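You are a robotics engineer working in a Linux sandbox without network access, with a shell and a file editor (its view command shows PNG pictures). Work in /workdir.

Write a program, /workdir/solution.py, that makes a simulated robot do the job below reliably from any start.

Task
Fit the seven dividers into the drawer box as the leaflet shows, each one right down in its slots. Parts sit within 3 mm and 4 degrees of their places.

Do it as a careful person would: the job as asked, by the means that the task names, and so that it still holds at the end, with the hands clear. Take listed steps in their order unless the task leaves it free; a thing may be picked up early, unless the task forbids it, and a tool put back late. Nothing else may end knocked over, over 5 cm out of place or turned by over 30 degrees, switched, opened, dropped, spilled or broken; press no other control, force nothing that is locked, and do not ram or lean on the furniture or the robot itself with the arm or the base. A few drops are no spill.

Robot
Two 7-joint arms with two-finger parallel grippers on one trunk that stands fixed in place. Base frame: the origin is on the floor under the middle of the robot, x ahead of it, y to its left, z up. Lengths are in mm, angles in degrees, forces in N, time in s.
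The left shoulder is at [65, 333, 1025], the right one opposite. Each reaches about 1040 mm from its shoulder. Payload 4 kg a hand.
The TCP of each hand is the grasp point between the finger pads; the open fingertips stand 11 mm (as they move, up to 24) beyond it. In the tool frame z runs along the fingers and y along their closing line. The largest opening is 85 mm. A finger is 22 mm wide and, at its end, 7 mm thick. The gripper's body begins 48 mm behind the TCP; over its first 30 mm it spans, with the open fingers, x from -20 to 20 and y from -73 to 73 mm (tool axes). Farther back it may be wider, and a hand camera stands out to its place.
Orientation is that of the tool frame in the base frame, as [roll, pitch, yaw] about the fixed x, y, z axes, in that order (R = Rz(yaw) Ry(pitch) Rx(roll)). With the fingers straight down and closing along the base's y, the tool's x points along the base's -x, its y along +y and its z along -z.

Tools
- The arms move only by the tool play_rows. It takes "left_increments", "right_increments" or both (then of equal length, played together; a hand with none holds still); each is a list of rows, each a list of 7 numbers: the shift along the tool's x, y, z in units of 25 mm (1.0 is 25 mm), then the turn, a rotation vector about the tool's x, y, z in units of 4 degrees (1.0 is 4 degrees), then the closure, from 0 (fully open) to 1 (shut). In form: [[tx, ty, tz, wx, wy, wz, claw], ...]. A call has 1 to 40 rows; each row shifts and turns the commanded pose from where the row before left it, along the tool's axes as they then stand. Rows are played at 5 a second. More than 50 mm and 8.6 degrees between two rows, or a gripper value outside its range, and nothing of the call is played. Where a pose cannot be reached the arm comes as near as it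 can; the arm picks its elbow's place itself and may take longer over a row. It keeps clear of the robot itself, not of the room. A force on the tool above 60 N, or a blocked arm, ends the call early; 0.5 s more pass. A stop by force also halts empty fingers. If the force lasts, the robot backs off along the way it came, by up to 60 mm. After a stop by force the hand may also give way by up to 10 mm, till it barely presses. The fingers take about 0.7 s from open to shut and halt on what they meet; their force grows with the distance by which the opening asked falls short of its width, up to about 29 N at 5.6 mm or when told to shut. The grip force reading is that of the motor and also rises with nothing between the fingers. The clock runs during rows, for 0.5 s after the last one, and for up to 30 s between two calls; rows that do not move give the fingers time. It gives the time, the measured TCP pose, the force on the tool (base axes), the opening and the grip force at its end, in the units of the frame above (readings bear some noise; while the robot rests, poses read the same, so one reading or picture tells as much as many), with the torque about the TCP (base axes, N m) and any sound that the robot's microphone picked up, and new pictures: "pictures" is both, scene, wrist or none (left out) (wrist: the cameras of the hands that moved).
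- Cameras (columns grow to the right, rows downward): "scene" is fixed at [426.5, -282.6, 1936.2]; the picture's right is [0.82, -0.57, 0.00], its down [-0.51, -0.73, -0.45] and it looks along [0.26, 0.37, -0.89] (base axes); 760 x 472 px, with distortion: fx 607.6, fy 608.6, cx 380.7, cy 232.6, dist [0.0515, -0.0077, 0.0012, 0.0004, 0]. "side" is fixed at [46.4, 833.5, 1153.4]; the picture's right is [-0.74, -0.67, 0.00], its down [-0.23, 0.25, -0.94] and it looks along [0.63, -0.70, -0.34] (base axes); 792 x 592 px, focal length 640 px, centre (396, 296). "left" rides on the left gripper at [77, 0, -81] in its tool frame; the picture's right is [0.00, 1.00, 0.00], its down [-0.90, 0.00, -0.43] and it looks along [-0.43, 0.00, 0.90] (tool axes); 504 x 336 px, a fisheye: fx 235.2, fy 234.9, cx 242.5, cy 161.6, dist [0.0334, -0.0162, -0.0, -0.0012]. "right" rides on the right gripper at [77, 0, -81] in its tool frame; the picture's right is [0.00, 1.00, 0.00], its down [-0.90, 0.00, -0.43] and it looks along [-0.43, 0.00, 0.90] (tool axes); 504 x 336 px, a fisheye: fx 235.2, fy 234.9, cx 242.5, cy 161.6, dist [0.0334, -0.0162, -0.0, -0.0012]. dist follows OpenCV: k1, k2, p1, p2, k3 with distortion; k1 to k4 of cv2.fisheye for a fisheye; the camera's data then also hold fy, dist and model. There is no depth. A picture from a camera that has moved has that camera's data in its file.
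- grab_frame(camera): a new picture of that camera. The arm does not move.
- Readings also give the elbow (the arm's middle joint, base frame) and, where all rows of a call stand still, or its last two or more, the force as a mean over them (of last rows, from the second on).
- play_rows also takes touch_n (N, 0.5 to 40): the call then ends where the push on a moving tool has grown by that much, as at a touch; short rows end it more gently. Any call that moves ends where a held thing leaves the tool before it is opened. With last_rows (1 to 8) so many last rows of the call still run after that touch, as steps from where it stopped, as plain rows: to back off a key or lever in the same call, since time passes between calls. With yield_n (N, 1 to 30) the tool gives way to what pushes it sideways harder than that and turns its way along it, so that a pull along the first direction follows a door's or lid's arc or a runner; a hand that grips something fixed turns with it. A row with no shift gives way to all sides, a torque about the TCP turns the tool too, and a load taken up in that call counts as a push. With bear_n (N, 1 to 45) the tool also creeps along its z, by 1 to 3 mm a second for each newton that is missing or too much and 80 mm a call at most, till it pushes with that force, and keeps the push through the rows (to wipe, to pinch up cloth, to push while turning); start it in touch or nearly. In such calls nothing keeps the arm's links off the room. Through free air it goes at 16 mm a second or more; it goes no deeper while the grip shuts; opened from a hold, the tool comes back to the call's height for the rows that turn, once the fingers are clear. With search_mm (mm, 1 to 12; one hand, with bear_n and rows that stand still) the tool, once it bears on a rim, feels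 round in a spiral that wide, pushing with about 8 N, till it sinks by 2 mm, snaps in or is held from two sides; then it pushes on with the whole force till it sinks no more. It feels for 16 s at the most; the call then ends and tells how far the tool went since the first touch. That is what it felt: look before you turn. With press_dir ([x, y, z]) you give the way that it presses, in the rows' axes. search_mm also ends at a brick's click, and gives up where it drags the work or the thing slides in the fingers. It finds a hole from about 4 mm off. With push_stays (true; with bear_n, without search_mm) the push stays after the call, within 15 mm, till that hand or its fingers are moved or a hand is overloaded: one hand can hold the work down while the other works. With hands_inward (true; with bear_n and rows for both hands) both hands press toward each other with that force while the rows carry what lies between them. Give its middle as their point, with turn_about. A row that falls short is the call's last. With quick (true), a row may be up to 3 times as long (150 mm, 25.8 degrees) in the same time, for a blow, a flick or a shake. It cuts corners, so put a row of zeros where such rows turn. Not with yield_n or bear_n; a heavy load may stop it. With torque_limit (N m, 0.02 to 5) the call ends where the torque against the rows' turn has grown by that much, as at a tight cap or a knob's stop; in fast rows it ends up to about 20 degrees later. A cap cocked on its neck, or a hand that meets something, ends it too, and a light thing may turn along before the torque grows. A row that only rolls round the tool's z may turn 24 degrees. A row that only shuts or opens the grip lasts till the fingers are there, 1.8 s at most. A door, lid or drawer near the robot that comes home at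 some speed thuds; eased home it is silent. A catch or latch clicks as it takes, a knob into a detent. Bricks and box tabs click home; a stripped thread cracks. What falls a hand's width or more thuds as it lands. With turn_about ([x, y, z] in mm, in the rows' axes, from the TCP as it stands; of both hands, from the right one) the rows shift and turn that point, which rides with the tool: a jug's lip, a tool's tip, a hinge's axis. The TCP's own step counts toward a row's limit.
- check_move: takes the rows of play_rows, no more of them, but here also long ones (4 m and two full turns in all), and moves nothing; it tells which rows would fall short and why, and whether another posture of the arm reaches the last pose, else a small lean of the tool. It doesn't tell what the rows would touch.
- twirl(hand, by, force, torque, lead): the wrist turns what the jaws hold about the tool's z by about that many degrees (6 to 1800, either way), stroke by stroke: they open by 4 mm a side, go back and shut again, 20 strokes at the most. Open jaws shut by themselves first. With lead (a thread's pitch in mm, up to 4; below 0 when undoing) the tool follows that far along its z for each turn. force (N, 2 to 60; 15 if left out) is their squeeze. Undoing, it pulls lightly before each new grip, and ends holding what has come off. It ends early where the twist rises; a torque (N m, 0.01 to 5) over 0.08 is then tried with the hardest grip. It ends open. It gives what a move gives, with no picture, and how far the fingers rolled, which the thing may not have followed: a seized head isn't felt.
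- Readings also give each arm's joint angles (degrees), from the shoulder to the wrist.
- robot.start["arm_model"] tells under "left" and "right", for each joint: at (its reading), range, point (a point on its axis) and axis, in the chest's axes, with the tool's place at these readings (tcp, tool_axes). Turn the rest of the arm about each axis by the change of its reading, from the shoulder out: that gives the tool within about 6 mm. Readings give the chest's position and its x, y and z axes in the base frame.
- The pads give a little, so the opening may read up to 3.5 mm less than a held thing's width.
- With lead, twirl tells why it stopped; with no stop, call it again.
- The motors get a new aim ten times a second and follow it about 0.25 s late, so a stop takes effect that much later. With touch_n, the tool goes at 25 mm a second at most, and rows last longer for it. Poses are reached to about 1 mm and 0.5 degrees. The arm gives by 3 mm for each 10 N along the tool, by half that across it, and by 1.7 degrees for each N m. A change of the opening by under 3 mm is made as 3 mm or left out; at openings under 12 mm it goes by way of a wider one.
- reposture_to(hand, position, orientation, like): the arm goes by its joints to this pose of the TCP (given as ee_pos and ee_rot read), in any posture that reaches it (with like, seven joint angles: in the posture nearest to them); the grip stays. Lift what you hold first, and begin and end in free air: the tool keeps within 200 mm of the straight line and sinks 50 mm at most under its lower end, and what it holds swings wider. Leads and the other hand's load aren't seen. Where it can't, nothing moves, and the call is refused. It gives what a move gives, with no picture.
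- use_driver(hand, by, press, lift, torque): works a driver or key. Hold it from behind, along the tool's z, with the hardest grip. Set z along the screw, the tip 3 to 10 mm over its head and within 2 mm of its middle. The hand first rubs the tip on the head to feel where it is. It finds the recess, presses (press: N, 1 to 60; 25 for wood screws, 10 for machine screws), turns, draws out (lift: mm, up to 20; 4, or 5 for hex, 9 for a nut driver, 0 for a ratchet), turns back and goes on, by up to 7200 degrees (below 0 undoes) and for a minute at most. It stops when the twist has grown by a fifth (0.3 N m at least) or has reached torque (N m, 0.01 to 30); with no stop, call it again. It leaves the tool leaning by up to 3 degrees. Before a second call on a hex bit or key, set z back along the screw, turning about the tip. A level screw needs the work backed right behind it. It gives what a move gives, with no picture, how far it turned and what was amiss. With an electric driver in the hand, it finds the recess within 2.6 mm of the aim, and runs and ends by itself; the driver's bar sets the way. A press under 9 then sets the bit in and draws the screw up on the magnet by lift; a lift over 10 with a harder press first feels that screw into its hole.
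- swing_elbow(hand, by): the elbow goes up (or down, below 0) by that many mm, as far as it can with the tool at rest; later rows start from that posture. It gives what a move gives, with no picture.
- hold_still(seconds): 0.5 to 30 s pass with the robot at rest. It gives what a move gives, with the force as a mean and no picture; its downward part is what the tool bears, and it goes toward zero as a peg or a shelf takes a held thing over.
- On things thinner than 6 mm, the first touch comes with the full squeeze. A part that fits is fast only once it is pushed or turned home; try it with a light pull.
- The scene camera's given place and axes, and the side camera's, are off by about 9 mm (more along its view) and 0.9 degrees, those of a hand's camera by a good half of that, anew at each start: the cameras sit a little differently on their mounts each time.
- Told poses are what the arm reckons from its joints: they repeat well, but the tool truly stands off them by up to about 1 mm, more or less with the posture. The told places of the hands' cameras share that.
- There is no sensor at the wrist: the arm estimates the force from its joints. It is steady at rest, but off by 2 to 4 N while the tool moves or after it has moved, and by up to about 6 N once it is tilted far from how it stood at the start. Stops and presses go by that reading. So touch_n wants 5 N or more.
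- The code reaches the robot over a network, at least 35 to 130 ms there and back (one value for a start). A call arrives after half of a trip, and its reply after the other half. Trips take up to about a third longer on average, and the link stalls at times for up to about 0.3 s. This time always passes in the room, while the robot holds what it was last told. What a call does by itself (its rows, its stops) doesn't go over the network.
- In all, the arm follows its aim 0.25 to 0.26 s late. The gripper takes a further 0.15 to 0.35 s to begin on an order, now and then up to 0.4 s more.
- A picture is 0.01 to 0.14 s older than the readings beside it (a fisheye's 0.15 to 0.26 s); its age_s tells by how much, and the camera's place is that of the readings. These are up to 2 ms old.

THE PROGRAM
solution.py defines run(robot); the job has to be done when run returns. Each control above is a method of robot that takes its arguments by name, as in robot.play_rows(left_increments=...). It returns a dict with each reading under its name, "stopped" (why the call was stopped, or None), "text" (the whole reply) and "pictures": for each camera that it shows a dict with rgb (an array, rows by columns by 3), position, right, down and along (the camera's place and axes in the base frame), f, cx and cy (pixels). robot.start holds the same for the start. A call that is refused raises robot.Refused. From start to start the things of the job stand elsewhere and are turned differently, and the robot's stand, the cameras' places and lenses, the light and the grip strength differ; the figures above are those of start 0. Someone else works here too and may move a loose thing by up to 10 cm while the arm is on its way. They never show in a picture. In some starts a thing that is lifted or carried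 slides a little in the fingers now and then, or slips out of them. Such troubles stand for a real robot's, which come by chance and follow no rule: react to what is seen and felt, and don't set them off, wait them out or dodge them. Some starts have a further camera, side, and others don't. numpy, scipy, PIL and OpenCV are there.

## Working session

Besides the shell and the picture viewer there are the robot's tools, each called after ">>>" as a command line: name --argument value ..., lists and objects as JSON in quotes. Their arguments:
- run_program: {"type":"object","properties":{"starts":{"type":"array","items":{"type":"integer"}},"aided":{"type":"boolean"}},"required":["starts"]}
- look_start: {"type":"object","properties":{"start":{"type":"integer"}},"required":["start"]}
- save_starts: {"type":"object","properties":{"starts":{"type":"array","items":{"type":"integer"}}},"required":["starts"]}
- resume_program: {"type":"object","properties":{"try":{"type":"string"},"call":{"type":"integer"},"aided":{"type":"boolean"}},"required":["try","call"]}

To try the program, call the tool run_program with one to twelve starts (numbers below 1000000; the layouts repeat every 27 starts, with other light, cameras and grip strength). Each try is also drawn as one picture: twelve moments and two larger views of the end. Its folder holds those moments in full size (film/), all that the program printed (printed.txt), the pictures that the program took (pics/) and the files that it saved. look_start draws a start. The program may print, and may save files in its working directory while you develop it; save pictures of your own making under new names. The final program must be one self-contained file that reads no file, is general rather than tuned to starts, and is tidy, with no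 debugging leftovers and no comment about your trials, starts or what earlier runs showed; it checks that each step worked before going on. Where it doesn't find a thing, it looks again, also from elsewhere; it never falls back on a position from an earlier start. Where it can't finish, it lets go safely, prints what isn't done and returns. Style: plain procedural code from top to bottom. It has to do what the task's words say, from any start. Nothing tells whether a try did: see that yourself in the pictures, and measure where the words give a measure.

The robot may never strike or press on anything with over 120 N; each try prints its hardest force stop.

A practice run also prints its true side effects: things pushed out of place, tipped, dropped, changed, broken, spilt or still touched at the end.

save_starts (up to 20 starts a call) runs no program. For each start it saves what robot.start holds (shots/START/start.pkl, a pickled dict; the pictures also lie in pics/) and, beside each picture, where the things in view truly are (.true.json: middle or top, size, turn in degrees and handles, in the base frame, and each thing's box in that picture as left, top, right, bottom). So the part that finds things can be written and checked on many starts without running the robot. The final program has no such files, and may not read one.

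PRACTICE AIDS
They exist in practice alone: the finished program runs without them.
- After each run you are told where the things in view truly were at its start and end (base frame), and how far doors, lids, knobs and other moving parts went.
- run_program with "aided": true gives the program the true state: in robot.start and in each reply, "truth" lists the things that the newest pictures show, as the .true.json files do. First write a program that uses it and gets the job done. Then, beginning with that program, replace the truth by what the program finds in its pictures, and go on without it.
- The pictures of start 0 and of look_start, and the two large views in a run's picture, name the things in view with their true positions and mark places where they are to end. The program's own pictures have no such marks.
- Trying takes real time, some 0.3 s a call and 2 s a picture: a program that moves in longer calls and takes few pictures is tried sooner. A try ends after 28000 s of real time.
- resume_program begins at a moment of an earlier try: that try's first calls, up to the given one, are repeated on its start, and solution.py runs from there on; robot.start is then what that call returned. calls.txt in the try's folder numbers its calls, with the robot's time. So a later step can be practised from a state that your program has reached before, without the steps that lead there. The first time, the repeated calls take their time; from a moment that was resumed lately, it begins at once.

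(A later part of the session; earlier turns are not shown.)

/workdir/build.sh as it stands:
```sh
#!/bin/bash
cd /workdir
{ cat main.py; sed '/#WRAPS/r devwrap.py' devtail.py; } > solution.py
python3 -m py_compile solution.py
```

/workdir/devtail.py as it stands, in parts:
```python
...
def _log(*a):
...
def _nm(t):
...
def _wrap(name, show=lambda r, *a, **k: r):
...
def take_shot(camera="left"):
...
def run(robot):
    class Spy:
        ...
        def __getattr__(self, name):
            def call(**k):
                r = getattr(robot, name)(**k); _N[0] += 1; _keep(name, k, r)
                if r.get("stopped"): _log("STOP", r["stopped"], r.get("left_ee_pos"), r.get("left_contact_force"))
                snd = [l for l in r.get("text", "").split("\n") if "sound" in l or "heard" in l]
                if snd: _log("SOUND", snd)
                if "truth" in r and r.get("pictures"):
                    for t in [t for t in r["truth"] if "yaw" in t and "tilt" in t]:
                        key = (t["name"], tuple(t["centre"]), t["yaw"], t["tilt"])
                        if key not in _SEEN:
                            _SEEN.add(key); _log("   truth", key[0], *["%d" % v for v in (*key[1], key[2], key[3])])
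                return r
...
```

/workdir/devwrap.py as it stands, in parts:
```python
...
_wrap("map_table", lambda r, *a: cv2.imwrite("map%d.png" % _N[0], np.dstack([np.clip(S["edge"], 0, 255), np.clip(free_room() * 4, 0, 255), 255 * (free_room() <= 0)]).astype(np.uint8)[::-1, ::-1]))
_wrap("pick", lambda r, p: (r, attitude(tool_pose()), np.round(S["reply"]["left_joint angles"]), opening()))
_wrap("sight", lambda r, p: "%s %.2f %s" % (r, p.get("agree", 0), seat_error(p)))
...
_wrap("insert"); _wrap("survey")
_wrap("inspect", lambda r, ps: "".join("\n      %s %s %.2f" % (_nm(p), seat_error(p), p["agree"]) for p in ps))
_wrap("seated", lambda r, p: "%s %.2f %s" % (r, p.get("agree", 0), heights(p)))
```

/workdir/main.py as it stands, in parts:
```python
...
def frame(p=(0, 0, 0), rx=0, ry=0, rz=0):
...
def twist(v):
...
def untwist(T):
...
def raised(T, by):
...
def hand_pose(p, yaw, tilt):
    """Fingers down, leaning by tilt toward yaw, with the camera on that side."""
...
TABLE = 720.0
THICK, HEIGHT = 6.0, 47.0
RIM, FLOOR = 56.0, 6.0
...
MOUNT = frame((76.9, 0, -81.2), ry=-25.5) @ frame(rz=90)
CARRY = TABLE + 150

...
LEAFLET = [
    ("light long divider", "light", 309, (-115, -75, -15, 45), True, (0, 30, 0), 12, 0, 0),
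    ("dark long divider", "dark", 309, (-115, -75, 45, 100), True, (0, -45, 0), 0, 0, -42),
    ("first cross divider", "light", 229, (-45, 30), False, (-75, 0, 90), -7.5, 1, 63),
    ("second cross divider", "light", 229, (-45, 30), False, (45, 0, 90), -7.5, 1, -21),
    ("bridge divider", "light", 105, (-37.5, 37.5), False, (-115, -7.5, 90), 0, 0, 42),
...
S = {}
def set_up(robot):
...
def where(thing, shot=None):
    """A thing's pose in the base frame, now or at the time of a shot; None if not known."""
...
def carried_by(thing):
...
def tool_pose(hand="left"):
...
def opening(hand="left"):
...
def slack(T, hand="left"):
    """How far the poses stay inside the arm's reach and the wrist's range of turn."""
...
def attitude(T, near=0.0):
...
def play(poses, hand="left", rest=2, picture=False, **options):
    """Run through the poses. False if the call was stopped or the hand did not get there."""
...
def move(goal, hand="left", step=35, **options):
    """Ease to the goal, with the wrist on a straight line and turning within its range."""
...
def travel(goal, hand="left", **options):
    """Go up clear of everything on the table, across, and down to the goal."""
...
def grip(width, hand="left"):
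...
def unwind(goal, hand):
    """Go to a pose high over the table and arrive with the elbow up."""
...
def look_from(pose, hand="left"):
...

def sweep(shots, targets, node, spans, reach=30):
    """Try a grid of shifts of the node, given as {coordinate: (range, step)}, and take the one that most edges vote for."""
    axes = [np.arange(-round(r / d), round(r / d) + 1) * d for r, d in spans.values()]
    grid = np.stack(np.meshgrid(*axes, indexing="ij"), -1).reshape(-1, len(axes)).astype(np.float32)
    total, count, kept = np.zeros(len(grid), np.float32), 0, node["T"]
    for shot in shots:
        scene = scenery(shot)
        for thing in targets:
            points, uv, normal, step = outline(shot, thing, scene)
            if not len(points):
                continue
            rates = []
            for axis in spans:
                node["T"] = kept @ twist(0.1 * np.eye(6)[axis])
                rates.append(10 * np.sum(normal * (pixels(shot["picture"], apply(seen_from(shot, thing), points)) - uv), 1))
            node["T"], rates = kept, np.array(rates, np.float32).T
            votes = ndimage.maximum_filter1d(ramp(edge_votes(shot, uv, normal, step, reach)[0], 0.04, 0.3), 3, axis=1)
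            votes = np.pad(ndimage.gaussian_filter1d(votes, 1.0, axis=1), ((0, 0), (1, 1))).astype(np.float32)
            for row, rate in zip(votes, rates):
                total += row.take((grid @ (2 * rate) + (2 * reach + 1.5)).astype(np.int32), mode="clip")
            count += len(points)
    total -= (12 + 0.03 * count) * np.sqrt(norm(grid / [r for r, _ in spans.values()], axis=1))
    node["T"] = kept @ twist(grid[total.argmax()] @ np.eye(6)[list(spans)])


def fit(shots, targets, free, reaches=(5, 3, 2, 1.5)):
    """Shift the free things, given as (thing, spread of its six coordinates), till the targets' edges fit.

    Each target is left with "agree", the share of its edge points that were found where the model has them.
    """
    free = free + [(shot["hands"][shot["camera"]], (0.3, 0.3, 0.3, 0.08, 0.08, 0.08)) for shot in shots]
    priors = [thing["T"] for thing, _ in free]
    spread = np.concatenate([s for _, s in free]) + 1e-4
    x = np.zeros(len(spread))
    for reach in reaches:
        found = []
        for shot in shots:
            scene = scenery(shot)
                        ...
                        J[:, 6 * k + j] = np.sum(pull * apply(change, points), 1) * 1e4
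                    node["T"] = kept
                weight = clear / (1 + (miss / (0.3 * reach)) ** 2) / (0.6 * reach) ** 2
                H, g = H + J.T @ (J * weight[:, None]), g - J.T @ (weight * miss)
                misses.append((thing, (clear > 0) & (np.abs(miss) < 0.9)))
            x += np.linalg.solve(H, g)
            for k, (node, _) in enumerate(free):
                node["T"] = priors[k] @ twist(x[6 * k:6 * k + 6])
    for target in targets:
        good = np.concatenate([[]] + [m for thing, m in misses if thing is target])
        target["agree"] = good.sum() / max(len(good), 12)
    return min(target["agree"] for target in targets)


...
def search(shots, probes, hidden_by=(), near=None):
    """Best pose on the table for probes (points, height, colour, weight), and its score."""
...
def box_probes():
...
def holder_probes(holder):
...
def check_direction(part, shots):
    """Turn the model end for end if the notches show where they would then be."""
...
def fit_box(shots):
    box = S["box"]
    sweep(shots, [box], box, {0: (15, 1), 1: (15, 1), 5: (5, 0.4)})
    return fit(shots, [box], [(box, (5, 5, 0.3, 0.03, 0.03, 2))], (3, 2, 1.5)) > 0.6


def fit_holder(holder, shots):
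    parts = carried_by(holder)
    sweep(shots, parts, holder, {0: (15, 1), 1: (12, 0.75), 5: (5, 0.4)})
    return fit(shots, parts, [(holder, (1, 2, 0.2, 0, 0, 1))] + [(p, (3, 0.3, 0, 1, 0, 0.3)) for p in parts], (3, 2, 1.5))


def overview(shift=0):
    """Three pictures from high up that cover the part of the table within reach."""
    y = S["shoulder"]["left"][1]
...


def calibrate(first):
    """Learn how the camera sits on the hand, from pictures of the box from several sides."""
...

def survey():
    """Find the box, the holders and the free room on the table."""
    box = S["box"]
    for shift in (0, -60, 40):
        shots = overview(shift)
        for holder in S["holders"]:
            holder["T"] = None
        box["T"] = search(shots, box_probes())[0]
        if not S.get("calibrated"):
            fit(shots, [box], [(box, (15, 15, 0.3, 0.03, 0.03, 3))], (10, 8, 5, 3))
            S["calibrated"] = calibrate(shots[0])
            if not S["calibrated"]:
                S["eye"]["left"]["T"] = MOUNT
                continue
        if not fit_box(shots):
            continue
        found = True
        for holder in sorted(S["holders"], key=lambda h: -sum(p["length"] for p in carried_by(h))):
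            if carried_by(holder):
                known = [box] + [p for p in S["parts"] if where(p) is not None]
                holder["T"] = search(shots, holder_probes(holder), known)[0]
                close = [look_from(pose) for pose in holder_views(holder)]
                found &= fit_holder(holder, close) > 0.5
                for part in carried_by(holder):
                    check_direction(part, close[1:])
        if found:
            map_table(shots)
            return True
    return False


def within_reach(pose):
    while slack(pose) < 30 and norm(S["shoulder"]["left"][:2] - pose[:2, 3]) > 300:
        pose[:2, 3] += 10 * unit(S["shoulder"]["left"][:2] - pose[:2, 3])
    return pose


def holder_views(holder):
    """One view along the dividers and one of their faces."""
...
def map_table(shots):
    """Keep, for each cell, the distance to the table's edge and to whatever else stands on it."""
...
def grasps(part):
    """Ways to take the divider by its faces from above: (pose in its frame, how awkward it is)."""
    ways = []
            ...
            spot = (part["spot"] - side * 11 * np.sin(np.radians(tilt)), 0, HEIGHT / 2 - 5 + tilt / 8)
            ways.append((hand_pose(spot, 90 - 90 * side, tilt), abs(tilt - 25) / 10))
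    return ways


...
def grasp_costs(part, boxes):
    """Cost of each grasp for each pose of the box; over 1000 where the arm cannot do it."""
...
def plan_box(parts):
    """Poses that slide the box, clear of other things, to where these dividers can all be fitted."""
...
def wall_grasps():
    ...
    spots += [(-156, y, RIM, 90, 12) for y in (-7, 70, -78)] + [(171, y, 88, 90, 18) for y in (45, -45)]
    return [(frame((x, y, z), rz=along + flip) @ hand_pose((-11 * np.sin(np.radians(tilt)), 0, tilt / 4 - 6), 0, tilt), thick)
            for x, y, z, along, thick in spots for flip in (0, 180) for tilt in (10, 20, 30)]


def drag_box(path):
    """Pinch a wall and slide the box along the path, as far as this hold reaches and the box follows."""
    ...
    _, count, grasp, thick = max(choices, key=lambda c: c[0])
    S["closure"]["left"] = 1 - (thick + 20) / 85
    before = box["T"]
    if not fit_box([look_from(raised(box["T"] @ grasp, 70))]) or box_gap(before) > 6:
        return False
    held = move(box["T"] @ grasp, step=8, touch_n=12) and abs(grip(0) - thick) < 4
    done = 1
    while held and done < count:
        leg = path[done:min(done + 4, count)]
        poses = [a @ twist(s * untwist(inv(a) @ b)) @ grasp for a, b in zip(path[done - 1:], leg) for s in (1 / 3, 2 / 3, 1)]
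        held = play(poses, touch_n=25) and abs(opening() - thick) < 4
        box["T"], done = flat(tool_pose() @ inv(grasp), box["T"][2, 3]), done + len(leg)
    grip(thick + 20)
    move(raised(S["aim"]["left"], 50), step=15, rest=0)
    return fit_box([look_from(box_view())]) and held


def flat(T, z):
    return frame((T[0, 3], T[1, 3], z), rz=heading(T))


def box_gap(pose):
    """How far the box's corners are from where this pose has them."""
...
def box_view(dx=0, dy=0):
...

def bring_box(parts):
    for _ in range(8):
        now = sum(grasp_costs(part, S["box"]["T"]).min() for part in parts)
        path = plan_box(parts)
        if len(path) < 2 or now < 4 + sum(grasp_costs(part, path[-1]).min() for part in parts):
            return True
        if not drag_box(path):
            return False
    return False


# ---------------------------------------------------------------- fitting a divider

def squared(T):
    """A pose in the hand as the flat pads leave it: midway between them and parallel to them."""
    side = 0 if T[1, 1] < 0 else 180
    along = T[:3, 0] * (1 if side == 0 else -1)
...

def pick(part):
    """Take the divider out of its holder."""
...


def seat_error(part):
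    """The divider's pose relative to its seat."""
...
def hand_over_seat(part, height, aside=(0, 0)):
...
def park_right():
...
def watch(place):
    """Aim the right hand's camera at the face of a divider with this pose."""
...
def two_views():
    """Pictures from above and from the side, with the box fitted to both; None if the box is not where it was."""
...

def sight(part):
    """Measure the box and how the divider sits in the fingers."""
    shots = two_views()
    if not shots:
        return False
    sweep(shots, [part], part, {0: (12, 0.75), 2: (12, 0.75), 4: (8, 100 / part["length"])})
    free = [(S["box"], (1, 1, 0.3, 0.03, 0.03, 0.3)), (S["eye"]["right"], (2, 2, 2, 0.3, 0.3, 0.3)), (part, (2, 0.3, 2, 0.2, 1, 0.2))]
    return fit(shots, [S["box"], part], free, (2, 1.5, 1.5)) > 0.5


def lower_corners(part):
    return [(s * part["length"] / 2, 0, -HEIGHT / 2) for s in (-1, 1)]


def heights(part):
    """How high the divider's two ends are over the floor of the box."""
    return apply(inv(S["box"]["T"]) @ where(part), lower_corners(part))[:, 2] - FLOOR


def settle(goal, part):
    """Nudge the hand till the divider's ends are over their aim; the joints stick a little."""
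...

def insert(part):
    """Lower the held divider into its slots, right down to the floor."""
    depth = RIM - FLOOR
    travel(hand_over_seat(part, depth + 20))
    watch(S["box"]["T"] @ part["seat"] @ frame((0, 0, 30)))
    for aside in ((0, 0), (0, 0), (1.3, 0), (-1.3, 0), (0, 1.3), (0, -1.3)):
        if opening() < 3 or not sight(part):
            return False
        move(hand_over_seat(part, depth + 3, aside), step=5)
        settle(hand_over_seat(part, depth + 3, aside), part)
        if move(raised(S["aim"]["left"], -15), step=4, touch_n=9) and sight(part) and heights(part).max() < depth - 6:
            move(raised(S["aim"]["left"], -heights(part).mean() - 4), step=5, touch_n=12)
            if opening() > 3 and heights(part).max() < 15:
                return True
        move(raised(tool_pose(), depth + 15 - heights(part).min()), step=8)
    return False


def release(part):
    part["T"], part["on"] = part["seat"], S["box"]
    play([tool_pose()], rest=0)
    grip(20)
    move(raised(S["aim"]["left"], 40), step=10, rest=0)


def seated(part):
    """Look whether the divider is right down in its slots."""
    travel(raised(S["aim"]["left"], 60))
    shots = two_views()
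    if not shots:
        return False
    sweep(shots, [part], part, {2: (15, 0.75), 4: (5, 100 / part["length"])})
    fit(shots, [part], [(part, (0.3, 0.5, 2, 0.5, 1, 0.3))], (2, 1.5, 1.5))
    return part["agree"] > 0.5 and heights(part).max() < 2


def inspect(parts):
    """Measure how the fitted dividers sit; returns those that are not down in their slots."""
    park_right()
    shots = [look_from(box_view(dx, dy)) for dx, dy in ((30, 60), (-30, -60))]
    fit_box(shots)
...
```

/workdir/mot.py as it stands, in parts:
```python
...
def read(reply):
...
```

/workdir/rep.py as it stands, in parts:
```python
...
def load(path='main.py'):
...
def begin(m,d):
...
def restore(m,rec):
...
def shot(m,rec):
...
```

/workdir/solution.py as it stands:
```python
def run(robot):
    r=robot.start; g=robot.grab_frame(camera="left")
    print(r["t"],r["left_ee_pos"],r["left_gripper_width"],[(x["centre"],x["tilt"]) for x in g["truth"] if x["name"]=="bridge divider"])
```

```bash
cd /workdir; grep -h "| seated" runs/012_start*/log.txt | tr -d '[]' | awk '{a=$(NF-2); h=($NF>$(NF-1))?$NF:$(NF-1); l=($NF<$(NF-1))?$NF:$(NF-1); if(h>mx)mx=h; if(l<mn)mn=l; if(am==""||a<am)am=a; n++} END {print n,"max",mx,"min",mn,"agree min",am}'; grep -h "| sight" runs/012_start*/log.txt | tr -d '[]' | awk '{print $(NF-6)}' | sort -n | head -8 | tr '\n' ' '; grep -h check_dir runs/012_start*/log.txt | sed 's/.*check_direction //' | grep -v bridge | awk '{gsub(/[\[\],]/,""); if ($NF > 0.45*$(NF-1)) print}' | tr '\n' ';'; echo; for d in runs/012_start*; do grep -c "| sight" $d/log.txt; done | tr '\n' ' '
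cat > t6.py <<'EOF'
# top-view-only in-hand estimate vs two-view estimate; agree at wrong poses
import rep, numpy as np, sys
np.set_printoptions(precision=1, suppress=True, linewidth=200)
m=rep.load(); S=m.S
for st in (4,11,1,6):
    R,SH=rep.begin(m,'runs/012_start%d'%st); done=set()
    for k,rec in enumerate(SH):
        if rec['stack'][:2]==['two_views','sight'] and rec['camera']=='left' and rec['part'] not in done:
            done.add(rec['part']); part=rep.restore(m,rec); T0=part["T"]
            above,side=rep.shot(m,rec),rep.shot(m,SH[k+1]); side["hands"]=above["hands"]
            m.fit_box([above]); m.fit([side],[S["box"]],[(S["eye"]["right"],(5,5,5,.6,.6,.6))],(12,8,5,3,2))
            m.sweep([above],[part],part,{2:(32,1),4:(6,100/part["length"])}); m.fit([above],[part],[(part,(1,.3,2,.2,.5,.2))],(2,1.5))
            a=m.untwist(m.inv(T0)@part["T"])[[0,2,4]]; ag=part["agree"]; part["T"]=T0
            m.sweep([above,side],[part],part,{0:(12,1),2:(32,1),4:(10,130/part["length"])},reach=50)
            m.sweep([above,side],[part],part,{0:(4,.75),2:(4,.75),4:(3,100/part["length"])})
            m.fit([above,side],[part],[(part,(2,.3,2,.2,1,.2))],(2,1.5))
            b=m.untwist(m.inv(T0)@part["T"])[[0,2,4]]; ag2=part["agree"]
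            part["T"]=part["T"]@m.frame((5,0,-8)); m.fit([side],[part],[(part,(2,.3,2,.2,1,.2))],(2,1.5))
            print(st,part["name"][:11],'top',a,'%.2f'%ag,'both',b,'%.2f'%ag2,'wrong %.2f'%part["agree"])
EOF
python3 t6.py
```

```text
61 max 1.7 min -1.1 agree min 0.86
0.40 0.47 0.76 0.77 0.80 0.81 0.81 0.81 
14 14 5 6 6 14 14 9 0 14 16 14 4 light long  top [-0.4 -2.5 -0.3] 0.80 both [-1.5 -3.3 -0.8] 0.84 wrong 0.46
4 dark long d top [  0.3 -10.8  -0.4] 0.93 both [ 0.6 -9.9 -0.4] 0.95 wrong 0.37
4 first cross top [-0.   3.1 -0. ] 1.00 both [ 1.9 -0.6  0.3] 0.97 wrong 0.48
4 second cros top [-0.   0.1 -0. ] 1.00 both [ 2.2 -0.9  0.5] 0.96 wrong 0.43
4 bridge divi top [-0. -0.  0.] 0.00 both [ -2.5 -25.8   0.9] 0.97 wrong 0.44
11 light long  top [-0.4 -0.2 -0.1] 0.85 both [-0.5 -0.1 -0.2] 0.86 wrong 0.27
11 dark long d top [-0.3 13.7 -0.6] 0.54 both [ 0.   0.8 -0.3] 0.90 wrong 0.52
11 first cross top [-0.  -1.1  0.1] 0.94 both [  0.8 -20.4   0.1] 0.88 wrong 0.43
1 light long  top [-0.3  6.4  0.4] 0.69 both [-1.4  0.  -0.6] 0.84 wrong 0.37
1 dark long d top [ 0.6 -2.3  0. ] 0.95 both [ 0.  -0.7 -0.2] 0.90 wrong 0.45
1 first cross top [-0.1 -0.7  0.1] 0.85 both [ 1.5 -0.7 -0.1] 0.93 wrong 0.37
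1 second cros top [-0.1 -0.4  0. ] 0.72 both [ 1.9 -0.6  0.2] 0.88 wrong 0.40
1 bridge divi top [ 0.1  0.  -0. ] 1.00 both [-0.5  0.2 -0.5] 0.92 wrong 0.35
1 light short top [-0.1 -0.3  0.1] 0.82 both [-0.5  0.1 -0.5] 0.89 wrong 0.18
1 dark short  top [ 0.1 -1.1 -0. ] 0.85 both [-0.2  0.9  0.1] 0.87 wrong 0.51
6 light long  top [-0.3  0.3  0. ] 0.38 both [-0.6 -0.1 -0.2] 0.85 wrong 0.34
6 dark long d top [  0.2 -14.9   1.1] 0.78 both [-0.7  0.6 -0.3] 0.81 wrong 0.53
6 first cross top [ -0.  -11.4   0.9] 1.00 both [ 0.4 -0.4  0. ] 0.89 wrong 0.41
6 second cros top [ -0.  -14.2   1.3] 0.90 both [0.  0.7 0.2] 0.87 wrong 0.49
6 bridge divi top [-0.  0. -0.] 0.00 both [-0.5  0.  -0.4] 0.91 wrong 0.34
6 light short top [ -0.  -11.3   0. ] 0.73 both [-0.4  1.2 -0.8] 0.81 wrong 0.23
6 dark short  top [ -0.  -12.3   0. ] 0.89 both [-0.   1.1 -0. ] 0.73 wrong 0.32
```

```bash
cd /workdir; python3 - <<'EOF'
s=open('main.py').read()
s=s.replace("CARRY = TABLE + 150","CARRY = TABLE + 155\nSURE = 0.62")
# pooled agreement
s=s.replace('''    for target in targets:
        good = np.concatenate([[]] + [m for thing, m in misses if thing is target])
        target["agree"] = good.sum() / max(len(good), 12)
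    return min(target["agree"] for target in targets)''','''    for target in targets:
        good = np.concatenate([[]] + [m for thing, m in misses if thing is target])
        target["agree"] = good.sum() / max(len(good), 12)
    return sum(m.sum() for _, m in misses) > SURE * sum(len(m) for _, m in misses)''')
s=s.replace('''the share of its edge points that were found where the model has them.
''','''the share of its edge points that were found where the model has them;
    the result tells whether that share is high over all.
''')
s=s.replace("(3, 2, 1.5)) > 0.6\n","(3, 2, 1.5))\n")
old=s[s.index('def fit_holder('):s.index('def overview(')]
s=s.replace(old,'''def find_box(shots):
    """Fit the box where it is thought to be, or else search the whole table for it."""
    if S["box"]["T"] is not None and fit_box(shots):
        return True
    S["box"]["T"] = search(shots, box_probes())[0]
    return fit_box(shots)


def fit_holder(holder, shots):
    things = [holder] + carried_by(holder)
    sweep(shots, things, holder, {0: (15, 1), 1: (12, 0.75), 5: (5, 0.4)})
    for part in things[1:]:
        sweep(shots, [part], part, {0: (25, 1)})
    return fit(shots, things, [(holder, (1, 2, 0.2, 0, 0, 1))] + [(p, (3, 0.3, 0, 1, 0, 0.3)) for p in things[1:]], (3, 2, 1.5))


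''')
old=s[s.index('def survey('):s.index('def within_reach(')]
s=s.replace(old,'''def survey():
    """Find the box, the holders with their dividers, and the free room on the table."""
    box, holders = S["box"], [h for h in S["holders"] if carried_by(h)]
    for shift in (0, -60, 40):
        shots = overview(shift)
        for holder in holders:
            holder["T"] = None
        if not S.get("calibrated"):
            S["eye"]["left"]["T"], box["T"] = MOUNT, search(shots, box_probes())[0]
            fit(shots, [box], [(box, (15, 15, 0.3, 0.03, 0.03, 3))], (10, 8, 5, 3))
            S["calibrated"] = calibrate(shots[0])
        if not S["calibrated"] or not find_box(shots):
            continue
        found = True
        for holder in sorted(holders, key=lambda h: -sum(p["length"] for p in carried_by(h))):
            known = [box] + [p for p in S["parts"] if where(p) is not None]
            holder["T"] = search(shots, holder_probes(holder), known)[0]
            close = [look_from(pose) for pose in holder_views(holder)]
            found &= fit_holder(holder, close) and all(part["agree"] > SURE for part in carried_by(holder))
            for part in carried_by(holder):
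                check_direction(part, close[1:])
        if found:
            map_table(shots)
            return True
    return False


''')
s=s.replace("abs(tilt - 25) / 10))","abs(tilt - 25) / 10 + max(tilt - 30, 0) ** 2 / 40))")
s=s.replace("0, tilt / 4 - 6), 0, tilt), thick)","0, tilt / 5 - 12), 0, tilt), thick)")
old=s[s.index('    S["closure"]["left"] = 1 - (thick + 20) / 85'):s.index('def flat(')]
s=s.replace(old,'''    S["closure"]["left"] = 1 - (thick + 20) / 85
    before = box["T"]
    if not fit_box([look_from(raised(before @ grasp, 75))]) or box_gap(before) > 6:
        return False
    held, done = move(box["T"] @ grasp, step=8, touch_n=12) and abs(grip(0) - thick) < 4, 1
    # Taking some of the box's weight lets it turn with less twist on the fingers.
    held = held and move(raised(S["aim"]["left"], 4), step=4, rest=0)
    while held and done < count:
        leg = path[done:min(done + 3, count)]
        poses = [raised(a @ twist(s * untwist(inv(a) @ b)) @ grasp, 4) for a, b in zip(path[done - 1:], leg) for s in (1 / 3, 2 / 3, 1)]
        held = play(poses, touch_n=25) and abs(opening() - thick) < 2.5
        box["T"], done = flat(tool_pose() @ inv(grasp), box["T"][2, 3]), done + len(leg)
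    move(flat(box["T"], box["T"][2, 3]) @ grasp if done > 1 else tool_pose(), step=4, rest=0)
    grip(thick + 20)
    move(raised(S["aim"]["left"], 50), step=15, rest=0)
    return find_box([look_from(box_view())])


''')
old=s[s.index('def bring_box('):s.index('# ---------------------------------------------------------------- fitting a divider')]
s=s.replace(old,'''def bring_box(parts):
    """Slide and turn the box where the arm would otherwise be stretched too far."""
    for tries in range(8):
        now = sum(grasp_costs(part, S["box"]["T"]).min() for part in parts)
        if now < 1.5 * len(parts):
            break
        path = plan_box(parts)
        gain = now - sum(grasp_costs(part, path[-1]).min() for part in parts)
        if gain < 4 + 6 * tries + 25 * (len(parts) < len(LEAFLET)):
            break
        if not drag_box(path):
            return False
    return True


''')
old=s[s.index('def pick(part):'):s.index('def seat_error(')]
s=s.replace(old,'''def holding():
    return abs(opening() - THICK) < 2.5


def droop(part):
    """How far the held divider seems to hang below where it was gripped, by the hand's own camera."""
    kept, shot = part["T"], take_shot()
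    sweep([shot], [part], part, {2: (32, 1)}, doubt=0)
    fit([shot], [part], [(part, (1, 0.3, 3, 0, 0, 0.2))], (2, 1.5))
    shift, part["T"] = (inv(kept) @ part["T"])[2, 3], kept
    return -shift


def pick(part):
    """Take the divider out of its holder; if it slides in the fingers, set it down in its slot and grip again."""
    holder, costs = part["on"], grasp_costs(part, S["box"]["T"])
    if costs.min() > 1000:
        return False
    grasp = grasps(part)[costs.argmin()][0]
    S["closure"]["left"] = 1 - 26 / 85
    for _ in range(2):
        before = where(part)
        if not fit_holder(holder, [look_from(raised(before @ grasp, 65))]) or part["agree"] < SURE:
            return False
        if norm(where(part)[:3, 3] - before[:3, 3]) < 4:
            break
    part["home"], stand = (holder, part["T"]), flat(where(part), where(part)[2, 3])
    for tries in range(3):
        if not move(stand @ grasp, step=8, touch_n=10) or abs(grip(0) - THICK) > 2.5:
            break
        part["T"], part["on"] = squared(inv(tool_pose()) @ stand), "left"
        gripped = droop(part)
        move(raised(stand @ grasp, CARRY - (stand @ grasp)[2, 3]), step=6, picture=True)
        if holding() and (tries == 2 or droop(part) - gripped < 12):
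            return True
        part["on"], part["T"] = part["home"]
        if not holding():
            break
        move(stand @ grasp, step=8, touch_n=8)
        play([tool_pose()], rest=0)
        grip(14)
    grip(26)
    return False


def put_back(part):
    """Stand the held divider in its holder again."""
    holder, slot = part["home"]
    travel(raised(S["aim"]["left"], max(CARRY - S["aim"]["left"][2, 3], 0)))
    park_right()
    goal = flat(holder["T"] @ slot, TABLE + 12 + HEIGHT / 2) @ inv(part["T"])
    fit_holder(holder, [look_from(raised(goal, CARRY - goal[2, 3]))])
    move(flat(holder["T"] @ slot, TABLE + 9 + HEIGHT / 2) @ inv(part["T"]), step=8, touch_n=8)
    release(part, holder, slot)


''')
s=s.replace('''def sweep(shots, targets, node, spans, reach=30):''','''def sweep(shots, targets, node, spans, reach=30, doubt=1):''')
s=s.replace('''    total -= (12 + 0.03 * count) * np.sqrt''','''    total -= (1e-3 + doubt * (12 + 0.03 * count)) * np.sqrt''')
old=s[s.index('def sight(part):'):s.index('def lower_corners(')]
s=s.replace(old,'''def sight(part):
    """Measure the box and how the divider sits in the fingers."""
    shots = two_views()
    if not shots:
        return False
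    kept = part["T"]
    free = [(S["box"], (1, 1, 0.3, 0.03, 0.03, 0.3)), (S["eye"]["right"], (2, 2, 2, 0.3, 0.3, 0.3)), (part, (2, 0.3, 2, 0.2, 1, 0.2))]
    for along, down, lean in ((12, 14, 6), (22, 34, 15)):
        sweep(shots, [part], part, {0: (along, 1), 2: (down, 1), 4: (lean, 130 / part["length"])}, reach=60)
        sweep(shots, [part], part, {0: (4, 0.75), 2: (4, 0.75), 4: (3, 100 / part["length"])})
        fit(shots, [S["box"], part], free, (2, 1.5, 1.5))
        if part["agree"] > SURE:
            return True
        part["T"] = kept
    return False


''')
old=s[s.index('def insert(part):'):]
s=s.replace(old,'''def insert(part):
    """Lower the held divider into its slots, right down to the floor."""
    depth, high = RIM - FLOOR, CARRY - TABLE - RIM + 5
    if not travel(hand_over_seat(part, high)):
        return False
    watch(S["box"]["T"] @ part["seat"] @ frame((0, 0, 55)))
    for aside in ((0, 0), (0, 0), (1.3, 0), (-1.3, 0), (0, 1.3), (0, -1.3)):
        if not holding():
            return False
        if sight(part):
            if slack(hand_over_seat(part, 0)) < 5 or not move(hand_over_seat(part, depth + 20, aside), step=10, rest=0, touch_n=10):
                return False
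            move(hand_over_seat(part, depth + 3, aside), step=5, touch_n=10)
            settle(hand_over_seat(part, depth + 3, aside), part)
            if move(raised(S["aim"]["left"], -15), step=4, touch_n=9) and sight(part) and heights(part).max() < depth - 6:
                move(raised(S["aim"]["left"], -heights(part).mean() - 4), step=5, touch_n=12)
                if heights(part).max() < 15 or not holding():
                    return True
            move(raised(tool_pose(), depth + 25 - heights(part).min()), step=8)
        else:
            move(raised(tool_pose(), 15), step=8)
    return False


def release(part, carrier, place):
    part["on"], part["T"] = carrier, place
    play([tool_pose()], rest=0)
    grip(20)
    move(raised(S["aim"]["left"], CARRY - S["aim"]["left"][2, 3]), step=12)


def seated(part):
    """Look whether the divider is right down in its slots; press it down where it is not."""
    grasp = inv(where(part)) @ raised(S["aim"]["left"], where(part)[2, 3] + HEIGHT / 2 - S["aim"]["left"][2, 3])
    for _ in range(3):
        shots, part["T"] = two_views(), part["seat"]
        if not shots:
            return False
        sweep(shots, [part], part, {2: (34, 0.75), 4: (8, 100 / part["length"])}, reach=60)
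        fit(shots, [part], [(part, (0.3, 0.5, 2, 0.5, 1, 0.3))], (2, 1.5, 1.5))
        if part["agree"] < SURE or heights(part).max() < 2.5:
            break
        if move(where(part) @ grasp, step=8, touch_n=10) and abs(grip(0) - THICK) < 2.5:
            move(S["box"]["T"] @ part["seat"] @ frame((0, 0, -7)) @ grasp, step=4, touch_n=25)
        release(part, S["box"], part["T"])
    return part["agree"] > SURE and heights(part).max() < 2.5


def inspect():
    """The dividers that are not seen in their places, in two pictures from above."""
    shots = [look_from(box_view(dx, dy)) for dx, dy in ((30, 60), (-30, -60))]
    find_box(shots)
    parts = carried_by(S["box"])
    if parts:
        fit(shots, parts, [(p, (0.5, 0.5, 2, 0.5, 0.2, 0.3)) for p in parts], (3, 2, 1.5))
    return [p for p in S["parts"] if p["on"] is not S["box"] or p["agree"] < SURE or heights(p).mean() > 3]


def run(robot):
    set_up(robot)
    park_right()
    unwind(hand_pose((600, 300, TABLE + 300), 0, 20), "left")
    waiting, known, setbacks = list(S["parts"]), False, 0
    while waiting and setbacks < 10:
        part = waiting[0]
        park_right()
        if not known and not survey():
            break
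        known = bring_box(waiting) and (pick(part) or pick(part)) and insert(part)
        if known:
            release(part, S["box"], part["seat"])
            known = seated(part)
            waiting.remove(part)
        elif part["on"] == "left" and holding():
            put_back(part)
        elif part["on"] == "left":
            part["on"], part["T"] = part["home"]
            grip(26)
        setbacks += not known
    park_right()
    missing = inspect() if S.get("calibrated") else waiting
    travel(hand_pose((560, 300, TABLE + 300), 0, 20))
    print("Not done: " + ", ".join(p["name"] for p in missing) if missing else "All seven dividers are down in their slots.")
''')
open('main.py','w').write(s)
w=open('devwrap.py').read()
w=w.replace('''_wrap("inspect", lambda r, ps: "".join("\\n      %s %s %.2f" % (_nm(p), seat_error(p), p["agree"]) for p in ps))''','''_wrap("inspect", lambda r: " ".join("%.1f/%.2f" % (heights(p).mean(), p["agree"]) for p in carried_by(S["box"])))''')
w+='''_wrap("droop", lambda r, p: "%.1f %.2f" % (r, p["agree"])); _wrap("put_back"); _wrap("find_box")\n'''
w=w.replace('''(r, attitude(tool_pose()), np.round(S["reply"]["left_joint angles"]), opening()))''','''"%s %s %s" % (r, attitude(tool_pose()), np.round(S["reply"]["left_joint angles"])))''')
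open('devwrap.py','w').write(w)
d=open('devtail.py').read()
d=d.replace('''_log("STOP", r["stopped"], r.get''','''_log("STOP", r["stopped"].split(";")[0][11:], r.get''')
open('devtail.py','w').write(d)
EOF
./build.sh; grep -n "agree\"\] [<>]\|> 0.5\|> 0.6" main.py
```

```text
642:            found &= fit_holder(holder, close) and all(part["agree"] > SURE for part in carried_by(holder))
675:        plain, busy = plain | (cells < 0.1), busy | (sure & (cells > 0.5))
865:        if not fit_holder(holder, [look_from(raised(before @ grasp, 65))]) or part["agree"] < SURE:
946:        if part["agree"] > SURE:
1010:        if part["agree"] < SURE or heights(part).max() < 2.5:
1015:    return part["agree"] > SURE and heights(part).max() < 2.5
1025:    return [p for p in S["parts"] if p["on"] is not S["box"] or p["agree"] < SURE or heights(p).mean() > 3]
```

>>> run_program --starts '[2,4,5,9,11,12,13,14,17,19,20,25]' --aided true

```text
start 2: the program ran to its end; ended at 518 s after 193 calls; force stops 0; side effects: none; picture: runs/015_start2/film.png
truly, at the start (base frame, mm): drawer box middle [757.0, 239.0, 760.0], turned -79.0 degrees; dark long divider middle [751.0, 508.0, 755.0], turned 15.0 degrees; light long divider middle [740.0, 549.0, 755.0], turned 15.0 degrees; cross divider middle [679.0, -20.0, 755.0], turned -7.0 degrees; cross divider middle [669.0, -103.0, 755.0], turned -7.0 degrees; bridge divider middle [730.0, 589.0, 755.0], turned 15.0 degrees; dark short divider middle [664.0, -145.0, 755.0], turned -7.0 degrees; light short divider middle [674.0, -61.0, 755.0], turned -7.0 degrees
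truly, at the end (base frame, mm): drawer box middle [757.0, 238.0, 760.0], turned -79.0 degrees; dark long divider middle [709.0, 250.0, 749.0], turned -79.0 degrees; light long divider middle [783.0, 265.0, 749.0], turned -79.0 degrees; cross divider middle [739.0, 332.0, 749.0], turned 11.0 degrees; cross divider middle [762.0, 215.0, 750.0], turned 11.0 degrees; bridge divider middle [723.0, 370.0, 749.0], turned 11.0 degrees; dark short divider middle [702.0, 146.0, 749.0], turned 11.0 degrees; light short divider middle [814.0, 286.0, 749.0], turned 11.0 degrees; narrow divider holder middle [740.0, 549.0, 733.0], turned -75.0 degrees
All seven dividers are down in their slots.

start 4: the program ran to its end; ended at 551 s after 204 calls; force stops 0; side effects: none; picture: runs/015_start4/film.png
truly, at the start (base frame, mm): drawer box middle [780.0, 249.0, 760.0], turned -101.0 degrees; dark long divider middle [720.0, 497.0, 755.0], turned -6.0 degrees; light long divider middle [725.0, 539.0, 755.0], turned -6.0 degrees; cross divider middle [658.0, -3.0, 755.0], turned 3.0 degrees; cross divider middle [663.0, -87.0, 755.0], turned 3.0 degrees; bridge divider middle [729.0, 581.0, 755.0], turned -6.0 degrees; dark short divider middle [665.0, -128.0, 755.0], turned 3.0 degrees; light short divider middle [661.0, -45.0, 755.0], turned 3.0 degrees; wide divider holder middle [662.0, -66.0, 733.0], turned -87.0 degrees; narrow divider holder middle [725.0, 539.0, 733.0], turned -96.0 degrees
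truly, at the end (base frame, mm): drawer box middle [729.0, 249.0, 760.0], turned -101.0 degrees; dark long divider middle [689.0, 277.0, 749.0], turned -101.0 degrees; light long divider middle [763.0, 263.0, 749.0], turned -101.0 degrees; cross divider middle [747.0, 343.0, 749.0], turned -11.0 degrees; cross divider middle [725.0, 225.0, 749.0], turned -11.0 degrees; bridge divider middle [748.0, 383.0, 749.0], turned -11.0 degrees; dark short divider middle [643.0, 184.0, 749.0], turned -11.0 degrees; light short divider middle [800.0, 271.0, 749.0], turned -11.0 degrees; narrow divider holder middle [725.0, 539.0, 733.0], turned -96.0 degrees
All seven dividers are down in their slots.

start 5: the program ran to its end; ended at 555 s after 212 calls; force stops 0; side effects: none; picture: runs/015_start5/film.png
truly, at the start (base frame, mm): drawer box middle [728.0, 232.0, 760.0], turned -97.0 degrees; dark long divider middle [754.0, 526.0, 755.0], turned 20.0 degrees; light long divider middle [740.0, 565.0, 755.0], turned 20.0 degrees; cross divider middle [713.0, -33.0, 755.0], turned 3.0 degrees; cross divider middle [718.0, -117.0, 755.0], turned 3.0 degrees; bridge divider middle [726.0, 605.0, 755.0], turned 20.0 degrees; dark short divider middle [721.0, -159.0, 755.0], turned 3.0 degrees; light short divider middle [716.0, -75.0, 755.0], turned 3.0 degrees
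truly, at the end (base frame, mm): drawer box middle [711.0, 228.0, 760.0], turned -89.0 degrees; dark long divider middle [666.0, 248.0, 749.0], turned -89.0 degrees; light long divider middle [741.0, 249.0, 749.0], turned -89.0 degrees; cross divider middle [710.0, 324.0, 749.0], turned 1.0 degrees; cross divider middle [711.0, 204.0, 749.0], turned 1.0 degrees; bridge divider middle [702.0, 363.0, 749.0], turned 0.0 degrees; dark short divider middle [639.0, 148.0, 749.0], turned 1.0 degrees; light short divider middle [776.0, 265.0, 749.0], turned 1.0 degrees; narrow divider holder middle [740.0, 566.0, 733.0], turned -70.0 degrees
truly, parts that move: pizza box left back ear turns from 90 (shut) to 0 (open) degrees: 0 at the start, 0 to 0 on the way, 0 at the end; pizza box left front ear turns from 90 (shut) to 0 (open) degrees: -0 at the start, -0 to -0 on the way, -0 at the end; pizza box left side turns from 90 (shut) to 0 (open) degrees: 0 at the start, 0 to 0 on the way, 0 at the end
All seven dividers are down in their slots.

start 9: the program ran to its end; ended at 506 s after 187 calls; force stops 0; side effects: none; picture: runs/015_start9/film.png
truly, at the start (base frame, mm): drawer box middle [720.0, 237.0, 760.0], turned -97.0 degrees; dark long divider middle [737.0, 503.0, 755.0], turned -1.0 degrees; light long divider middle [738.0, 545.0, 755.0], turned -1.0 degrees; cross divider middle [740.0, -31.0, 755.0], turned -10.0 degrees; cross divider middle [726.0, -114.0, 755.0], turned -10.0 degrees; bridge divider middle [738.0, 587.0, 755.0], turned -1.0 degrees; dark short divider middle [719.0, -155.0, 755.0], turned -10.0 degrees; light short divider middle [733.0, -72.0, 755.0], turned -10.0 degrees; wide divider holder middle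 [730.0, -93.0, 733.0], turned -100.0 degrees; narrow divider holder middle [738.0, 545.0, 733.0], turned -91.0 degrees
truly, at the end (base frame, mm): drawer box middle [720.0, 237.0, 760.0], turned -97.0 degrees; dark long divider middle [679.0, 262.0, 749.0], turned -97.0 degrees; light long divider middle [753.0, 253.0, 749.0], turned -97.0 degrees; cross divider middle [732.0, 331.0, 749.0], turned -7.0 degrees; cross divider middle [717.0, 212.0, 749.0], turned -7.0 degrees; bridge divider middle [730.0, 372.0, 749.0], turned -7.0 degrees; dark short divider middle [640.0, 167.0, 749.0], turned -8.0 degrees; light short divider middle [790.0, 264.0, 749.0], turned -7.0 degrees; narrow divider holder middle [738.0, 545.0, 733.0], turned -91.0 degrees
All seven dividers are down in their slots.

start 11: the program ran to its end; ended at 627 s after 235 calls; force stops 0; side effects: none; picture: runs/015_start11/film.png
truly, at the start (base frame, mm): drawer box middle [749.0, 229.0, 760.0], turned 170.0 degrees; dark long divider middle [748.0, 520.0, 755.0], turned 3.0 degrees; light long divider middle [746.0, 562.0, 755.0], turned 3.0 degrees; cross divider middle [753.0, -8.0, 755.0], turned -27.0 degrees; cross divider middle [715.0, -83.0, 755.0], turned -27.0 degrees; bridge divider middle [744.0, 604.0, 755.0], turned 3.0 degrees; dark short divider middle [696.0, -120.0, 755.0], turned -27.0 degrees; light short divider middle [734.0, -45.0, 755.0], turned -27.0 degrees; wide divider holder middle [725.0, -64.0, 733.0], turned -117.0 degrees; narrow divider holder middle [746.0, 562.0, 733.0], turned -87.0 degrees
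truly, at the end (base frame, mm): drawer box middle [700.0, 257.0, 760.0], turned -92.0 degrees; dark long divider middle [656.0, 280.0, 749.0], turned -92.0 degrees; light long divider middle [731.0, 277.0, 749.0], turned -92.0 degrees; cross divider middle [703.0, 353.0, 749.0], turned -2.0 degrees; cross divider middle [699.0, 233.0, 749.0], turned -2.0 degrees; bridge divider middle [698.0, 393.0, 749.0], turned -2.0 degrees; dark short divider middle [625.0, 181.0, 749.0], turned -2.0 degrees; light short divider middle [766.0, 290.0, 749.0], turned -2.0 degrees; narrow divider holder middle [746.0, 563.0, 733.0], turned -87.0 degrees
All seven dividers are down in their slots.

start 12: the program ran to its end; ended at 510 s after 194 calls; force stops 0; side effects: none; picture: runs/015_start12/film.png
truly, at the start (base frame, mm): drawer box middle [726.0, 222.0, 760.0], turned -83.0 degrees; dark long divider middle [763.0, 520.0, 755.0], turned 13.0 degrees; light long divider middle [753.0, 561.0, 755.0], turned 13.0 degrees; cross divider middle [684.0, -22.0, 755.0], turned -8.0 degrees; cross divider middle [673.0, -106.0, 755.0], turned -8.0 degrees; bridge divider middle [743.0, 601.0, 755.0], turned 13.0 degrees; dark short divider middle [667.0, -147.0, 755.0], turned -8.0 degrees; light short divider middle [678.0, -64.0, 755.0], turned -8.0 degrees; wide divider holder middle [675.0, -85.0, 733.0], turned -98.0 degrees; narrow divider holder middle [753.0, 561.0, 733.0], turned -77.0 degrees
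truly, at the end (base frame, mm): drawer box middle [728.0, 222.0, 760.0], turned -84.0 degrees; dark long divider middle [681.0, 238.0, 749.0], turned -84.0 degrees; light long divider middle [755.0, 246.0, 749.0], turned -84.0 degrees; cross divider middle [717.0, 317.0, 749.0], turned 6.0 degrees; cross divider middle [730.0, 198.0, 749.0], turned 6.0 degrees; bridge divider middle [706.0, 357.0, 750.0], turned 6.0 degrees; dark short divider middle [665.0, 135.0, 749.0], turned 7.0 degrees; light short divider middle [788.0, 265.0, 749.0], turned 7.0 degrees; narrow divider holder middle [753.0, 561.0, 733.0], turned -77.0 degrees
All seven dividers are down in their slots.

start 13: the program ran to its end; ended at 707 s after 255 calls; force stops 0; side effects: none; picture: runs/015_start13/film.png
truly, at the start (base frame, mm): drawer box middle [765.0, 212.0, 760.0], turned -166.0 degrees; dark long divider middle [709.0, 501.0, 755.0], turned -12.0 degrees; light long divider middle [718.0, 543.0, 755.0], turned -12.0 degrees; cross divider middle [749.0, -28.0, 755.0], turned -19.0 degrees; cross divider middle [722.0, -107.0, 755.0], turned -19.0 degrees; bridge divider middle [727.0, 584.0, 755.0], turned -12.0 degrees; dark short divider middle [708.0, -147.0, 755.0], turned -19.0 degrees; light short divider middle [736.0, -67.0, 755.0], turned -19.0 degrees
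truly, at the end (base frame, mm): drawer box middle [639.0, 232.0, 760.0], turned -119.0 degrees; dark long divider middle [610.0, 272.0, 749.0], turned -119.0 degrees; light long divider middle [675.0, 235.0, 749.0], turned -119.0 degrees; cross divider middle [686.0, 315.0, 749.0], turned -29.0 degrees; cross divider middle [627.0, 210.0, 750.0], turned -29.0 degrees; bridge divider middle [699.0, 354.0, 749.0], turned -29.0 degrees; dark short divider middle [537.0, 198.0, 749.0], turned -29.0 degrees; light short divider middle [713.0, 231.0, 749.0], turned -29.0 degrees; narrow divider holder middle [718.0, 543.0, 733.0], turned -102.0 degrees
All seven dividers are down in their slots.

start 14: the program ran to its end; ended at 584 s after 229 calls; force stops 0; side effects: none; picture: runs/015_start14/film.png
truly, at the start (base frame, mm): drawer box middle [759.0, 245.0, 760.0], turned -111.0 degrees; dark long divider middle [760.0, 519.0, 755.0], turned 13.0 degrees; light long divider middle [750.0, 560.0, 755.0], turned 13.0 degrees; cross divider middle [675.0, -35.0, 755.0], turned -4.0 degrees; cross divider middle [669.0, -118.0, 755.0], turned -4.0 degrees; bridge divider middle [740.0, 601.0, 755.0], turned 13.0 degrees; dark short divider middle [666.0, -160.0, 755.0], turned -4.0 degrees; light short divider middle [672.0, -77.0, 755.0], turned -4.0 degrees; wide divider holder middle [671.0, -97.0, 733.0], turned -94.0 degrees
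truly, at the end (base frame, mm): drawer box middle [717.0, 239.0, 760.0], turned -88.0 degrees; dark long divider middle [671.0, 258.0, 749.0], turned -88.0 degrees; light long divider middle [747.0, 261.0, 749.0], turned -88.0 degrees; cross divider middle [714.0, 335.0, 749.0], turned 2.0 degrees; cross divider middle [719.0, 215.0, 749.0], turned 2.0 degrees; bridge divider middle [704.0, 374.0, 750.0], turned 2.0 degrees; dark short divider middle [649.0, 157.0, 749.0], turned 2.0 degrees; light short divider middle [780.0, 278.0, 749.0], turned 3.0 degrees; narrow divider holder middle [750.0, 558.0, 733.0], turned -76.0 degrees
All seven dividers are down in their slots.

start 17: the program ran to its end; ended at 551 s after 198 calls; force stops 0; side effects: none; picture: runs/015_start17/film.png
truly, at the start (base frame, mm): drawer box middle [729.0, 218.0, 760.0], turned 0.0 degrees; dark long divider middle [722.0, 555.0, 755.0], turned -14.0 degrees; light long divider middle [732.0, 596.0, 755.0], turned -14.0 degrees; cross divider middle [717.0, 33.0, 755.0], turned -12.0 degrees; cross divider middle [699.0, -49.0, 755.0], turned -12.0 degrees; bridge divider middle [743.0, 637.0, 755.0], turned -14.0 degrees; dark short divider middle [691.0, -90.0, 755.0], turned -12.0 degrees; light short divider middle [708.0, -8.0, 755.0], turned -12.0 degrees
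truly, at the end (base frame, mm): drawer box middle [709.0, 268.0, 760.0], turned -21.0 degrees; dark long divider middle [673.0, 233.0, 749.0], turned -21.0 degrees; light long divider middle [699.0, 304.0, 749.0], turned -21.0 degrees; cross divider middle [619.0, 302.0, 749.0], turned 69.0 degrees; cross divider middle [731.0, 260.0, 749.0], turned 69.0 degrees; bridge divider middle [578.0, 309.0, 749.0], turned 70.0 degrees; dark short divider middle [758.0, 172.0, 749.0], turned 69.0 degrees; light short divider middle [698.0, 342.0, 749.0], turned 70.0 degrees; narrow divider holder middle [732.0, 596.0, 733.0], turned -104.0 degrees
All seven dividers are down in their slots.

start 19: the program ran to its end; ended at 541 s after 175 calls; force stops 0; side effects: none; picture: runs/015_start19/film.png
truly, at the start (base frame, mm): drawer box middle [714.0, 195.0, 760.0], turned 179.0 degrees; dark long divider middle [712.0, 499.0, 755.0], turned -1.0 degrees; light long divider middle [713.0, 541.0, 755.0], turned -1.0 degrees; cross divider middle [704.0, -1.0, 755.0], turned 18.0 degrees; cross divider middle [731.0, -81.0, 755.0], turned 18.0 degrees; bridge divider middle [714.0, 583.0, 755.0], turned -1.0 degrees; dark short divider middle [744.0, -121.0, 755.0], turned 18.0 degrees; light short divider middle [718.0, -41.0, 755.0], turned 18.0 degrees; narrow divider holder middle [713.0, 541.0, 733.0], turned -91.0 degrees; wide divider holder middle [724.0, -61.0, 733.0], turned -72.0 degrees
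truly, at the end (base frame, mm): drawer box middle [660.0, 250.0, 760.0], turned -103.0 degrees; dark long divider middle [621.0, 281.0, 749.0], turned -103.0 degrees; light long divider middle [694.0, 264.0, 749.0], turned -103.0 degrees; cross divider middle [682.0, 344.0, 749.0], turned -13.0 degrees; cross divider middle [654.0, 227.0, 749.0], turned -13.0 degrees; bridge divider middle [709.0, 519.0, 749.0], turned -1.0 degrees; dark short divider middle [744.0, -121.0, 755.0], turned 18.0 degrees; light short divider middle [718.0, -41.0, 755.0], turned 18.0 degrees; narrow divider holder middle [713.0, 541.0, 733.0], turned -91.0 degrees
Not done: bridge divider, light short divider, dark short divider

start 20: the program ran to its end; ended at 558 s after 209 calls; force stops 0; side effects: none; picture: runs/015_start20/film.png
truly, at the start (base frame, mm): drawer box middle [780.0, 225.0, 760.0], turned 161.0 degrees; dark long divider middle [738.0, 495.0, 755.0], turned -9.0 degrees; light long divider middle [744.0, 536.0, 755.0], turned -9.0 degrees; cross divider middle [748.0, -35.0, 755.0], turned 1.0 degrees; cross divider middle [749.0, -119.0, 755.0], turned 1.0 degrees; bridge divider middle [751.0, 578.0, 755.0], turned -9.0 degrees; dark short divider middle [749.0, -161.0, 755.0], turned 1.0 degrees; light short divider middle [748.0, -77.0, 755.0], turned 1.0 degrees; narrow divider holder middle [744.0, 536.0, 733.0], turned -99.0 degrees
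truly, at the end (base frame, mm): drawer box middle [655.0, 196.0, 760.0], turned -121.0 degrees; dark long divider middle [627.0, 237.0, 749.0], turned -121.0 degrees; light long divider middle [691.0, 198.0, 749.0], turned -121.0 degrees; cross divider middle [704.0, 278.0, 749.0], turned -31.0 degrees; cross divider middle [642.0, 175.0, 749.0], turned -31.0 degrees; bridge divider middle [719.0, 316.0, 749.0], turned -31.0 degrees; dark short divider middle [552.0, 165.0, 750.0], turned -31.0 degrees; light short divider middle [729.0, 193.0, 749.0], turned -31.0 degrees; narrow divider holder middle [744.0, 536.0, 733.0], turned -99.0 degrees
All seven dividers are down in their slots.

start 25: the program ran to its end; ended at 589 s after 224 calls; force stops 0; side effects: none; picture: runs/015_start25/film.png
truly, at the start (base frame, mm): drawer box middle [678.0, 234.0, 760.0], turned 90.0 degrees; dark long divider middle [740.0, 532.0, 755.0], turned -10.0 degrees; light long divider middle [748.0, 574.0, 755.0], turned -10.0 degrees; cross divider middle [684.0, -10.0, 755.0], turned -9.0 degrees; cross divider middle [672.0, -93.0, 755.0], turned -9.0 degrees; bridge divider middle [755.0, 615.0, 755.0], turned -10.0 degrees; dark short divider middle [665.0, -134.0, 755.0], turned -9.0 degrees; light short divider middle [678.0, -51.0, 755.0], turned -9.0 degrees; wide divider holder middle [675.0, -72.0, 733.0], turned -99.0 degrees
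truly, at the end (base frame, mm): drawer box middle [656.0, 259.0, 760.0], turned -111.0 degrees; dark long divider middle [621.0, 296.0, 749.0], turned -111.0 degrees; light long divider middle [691.0, 268.0, 749.0], turned -111.0 degrees; cross divider middle [691.0, 349.0, 749.0], turned -21.0 degrees; cross divider middle [647.0, 237.0, 749.0], turned -21.0 degrees; bridge divider middle [699.0, 389.0, 750.0], turned -22.0 degrees; dark short divider middle [559.0, 212.0, 749.0], turned -22.0 degrees; light short divider middle [728.0, 269.0, 749.0], turned -22.0 degrees; narrow divider holder middle [749.0, 579.0, 733.0], turned -101.0 degrees
All seven dividers are down in their slots.
```

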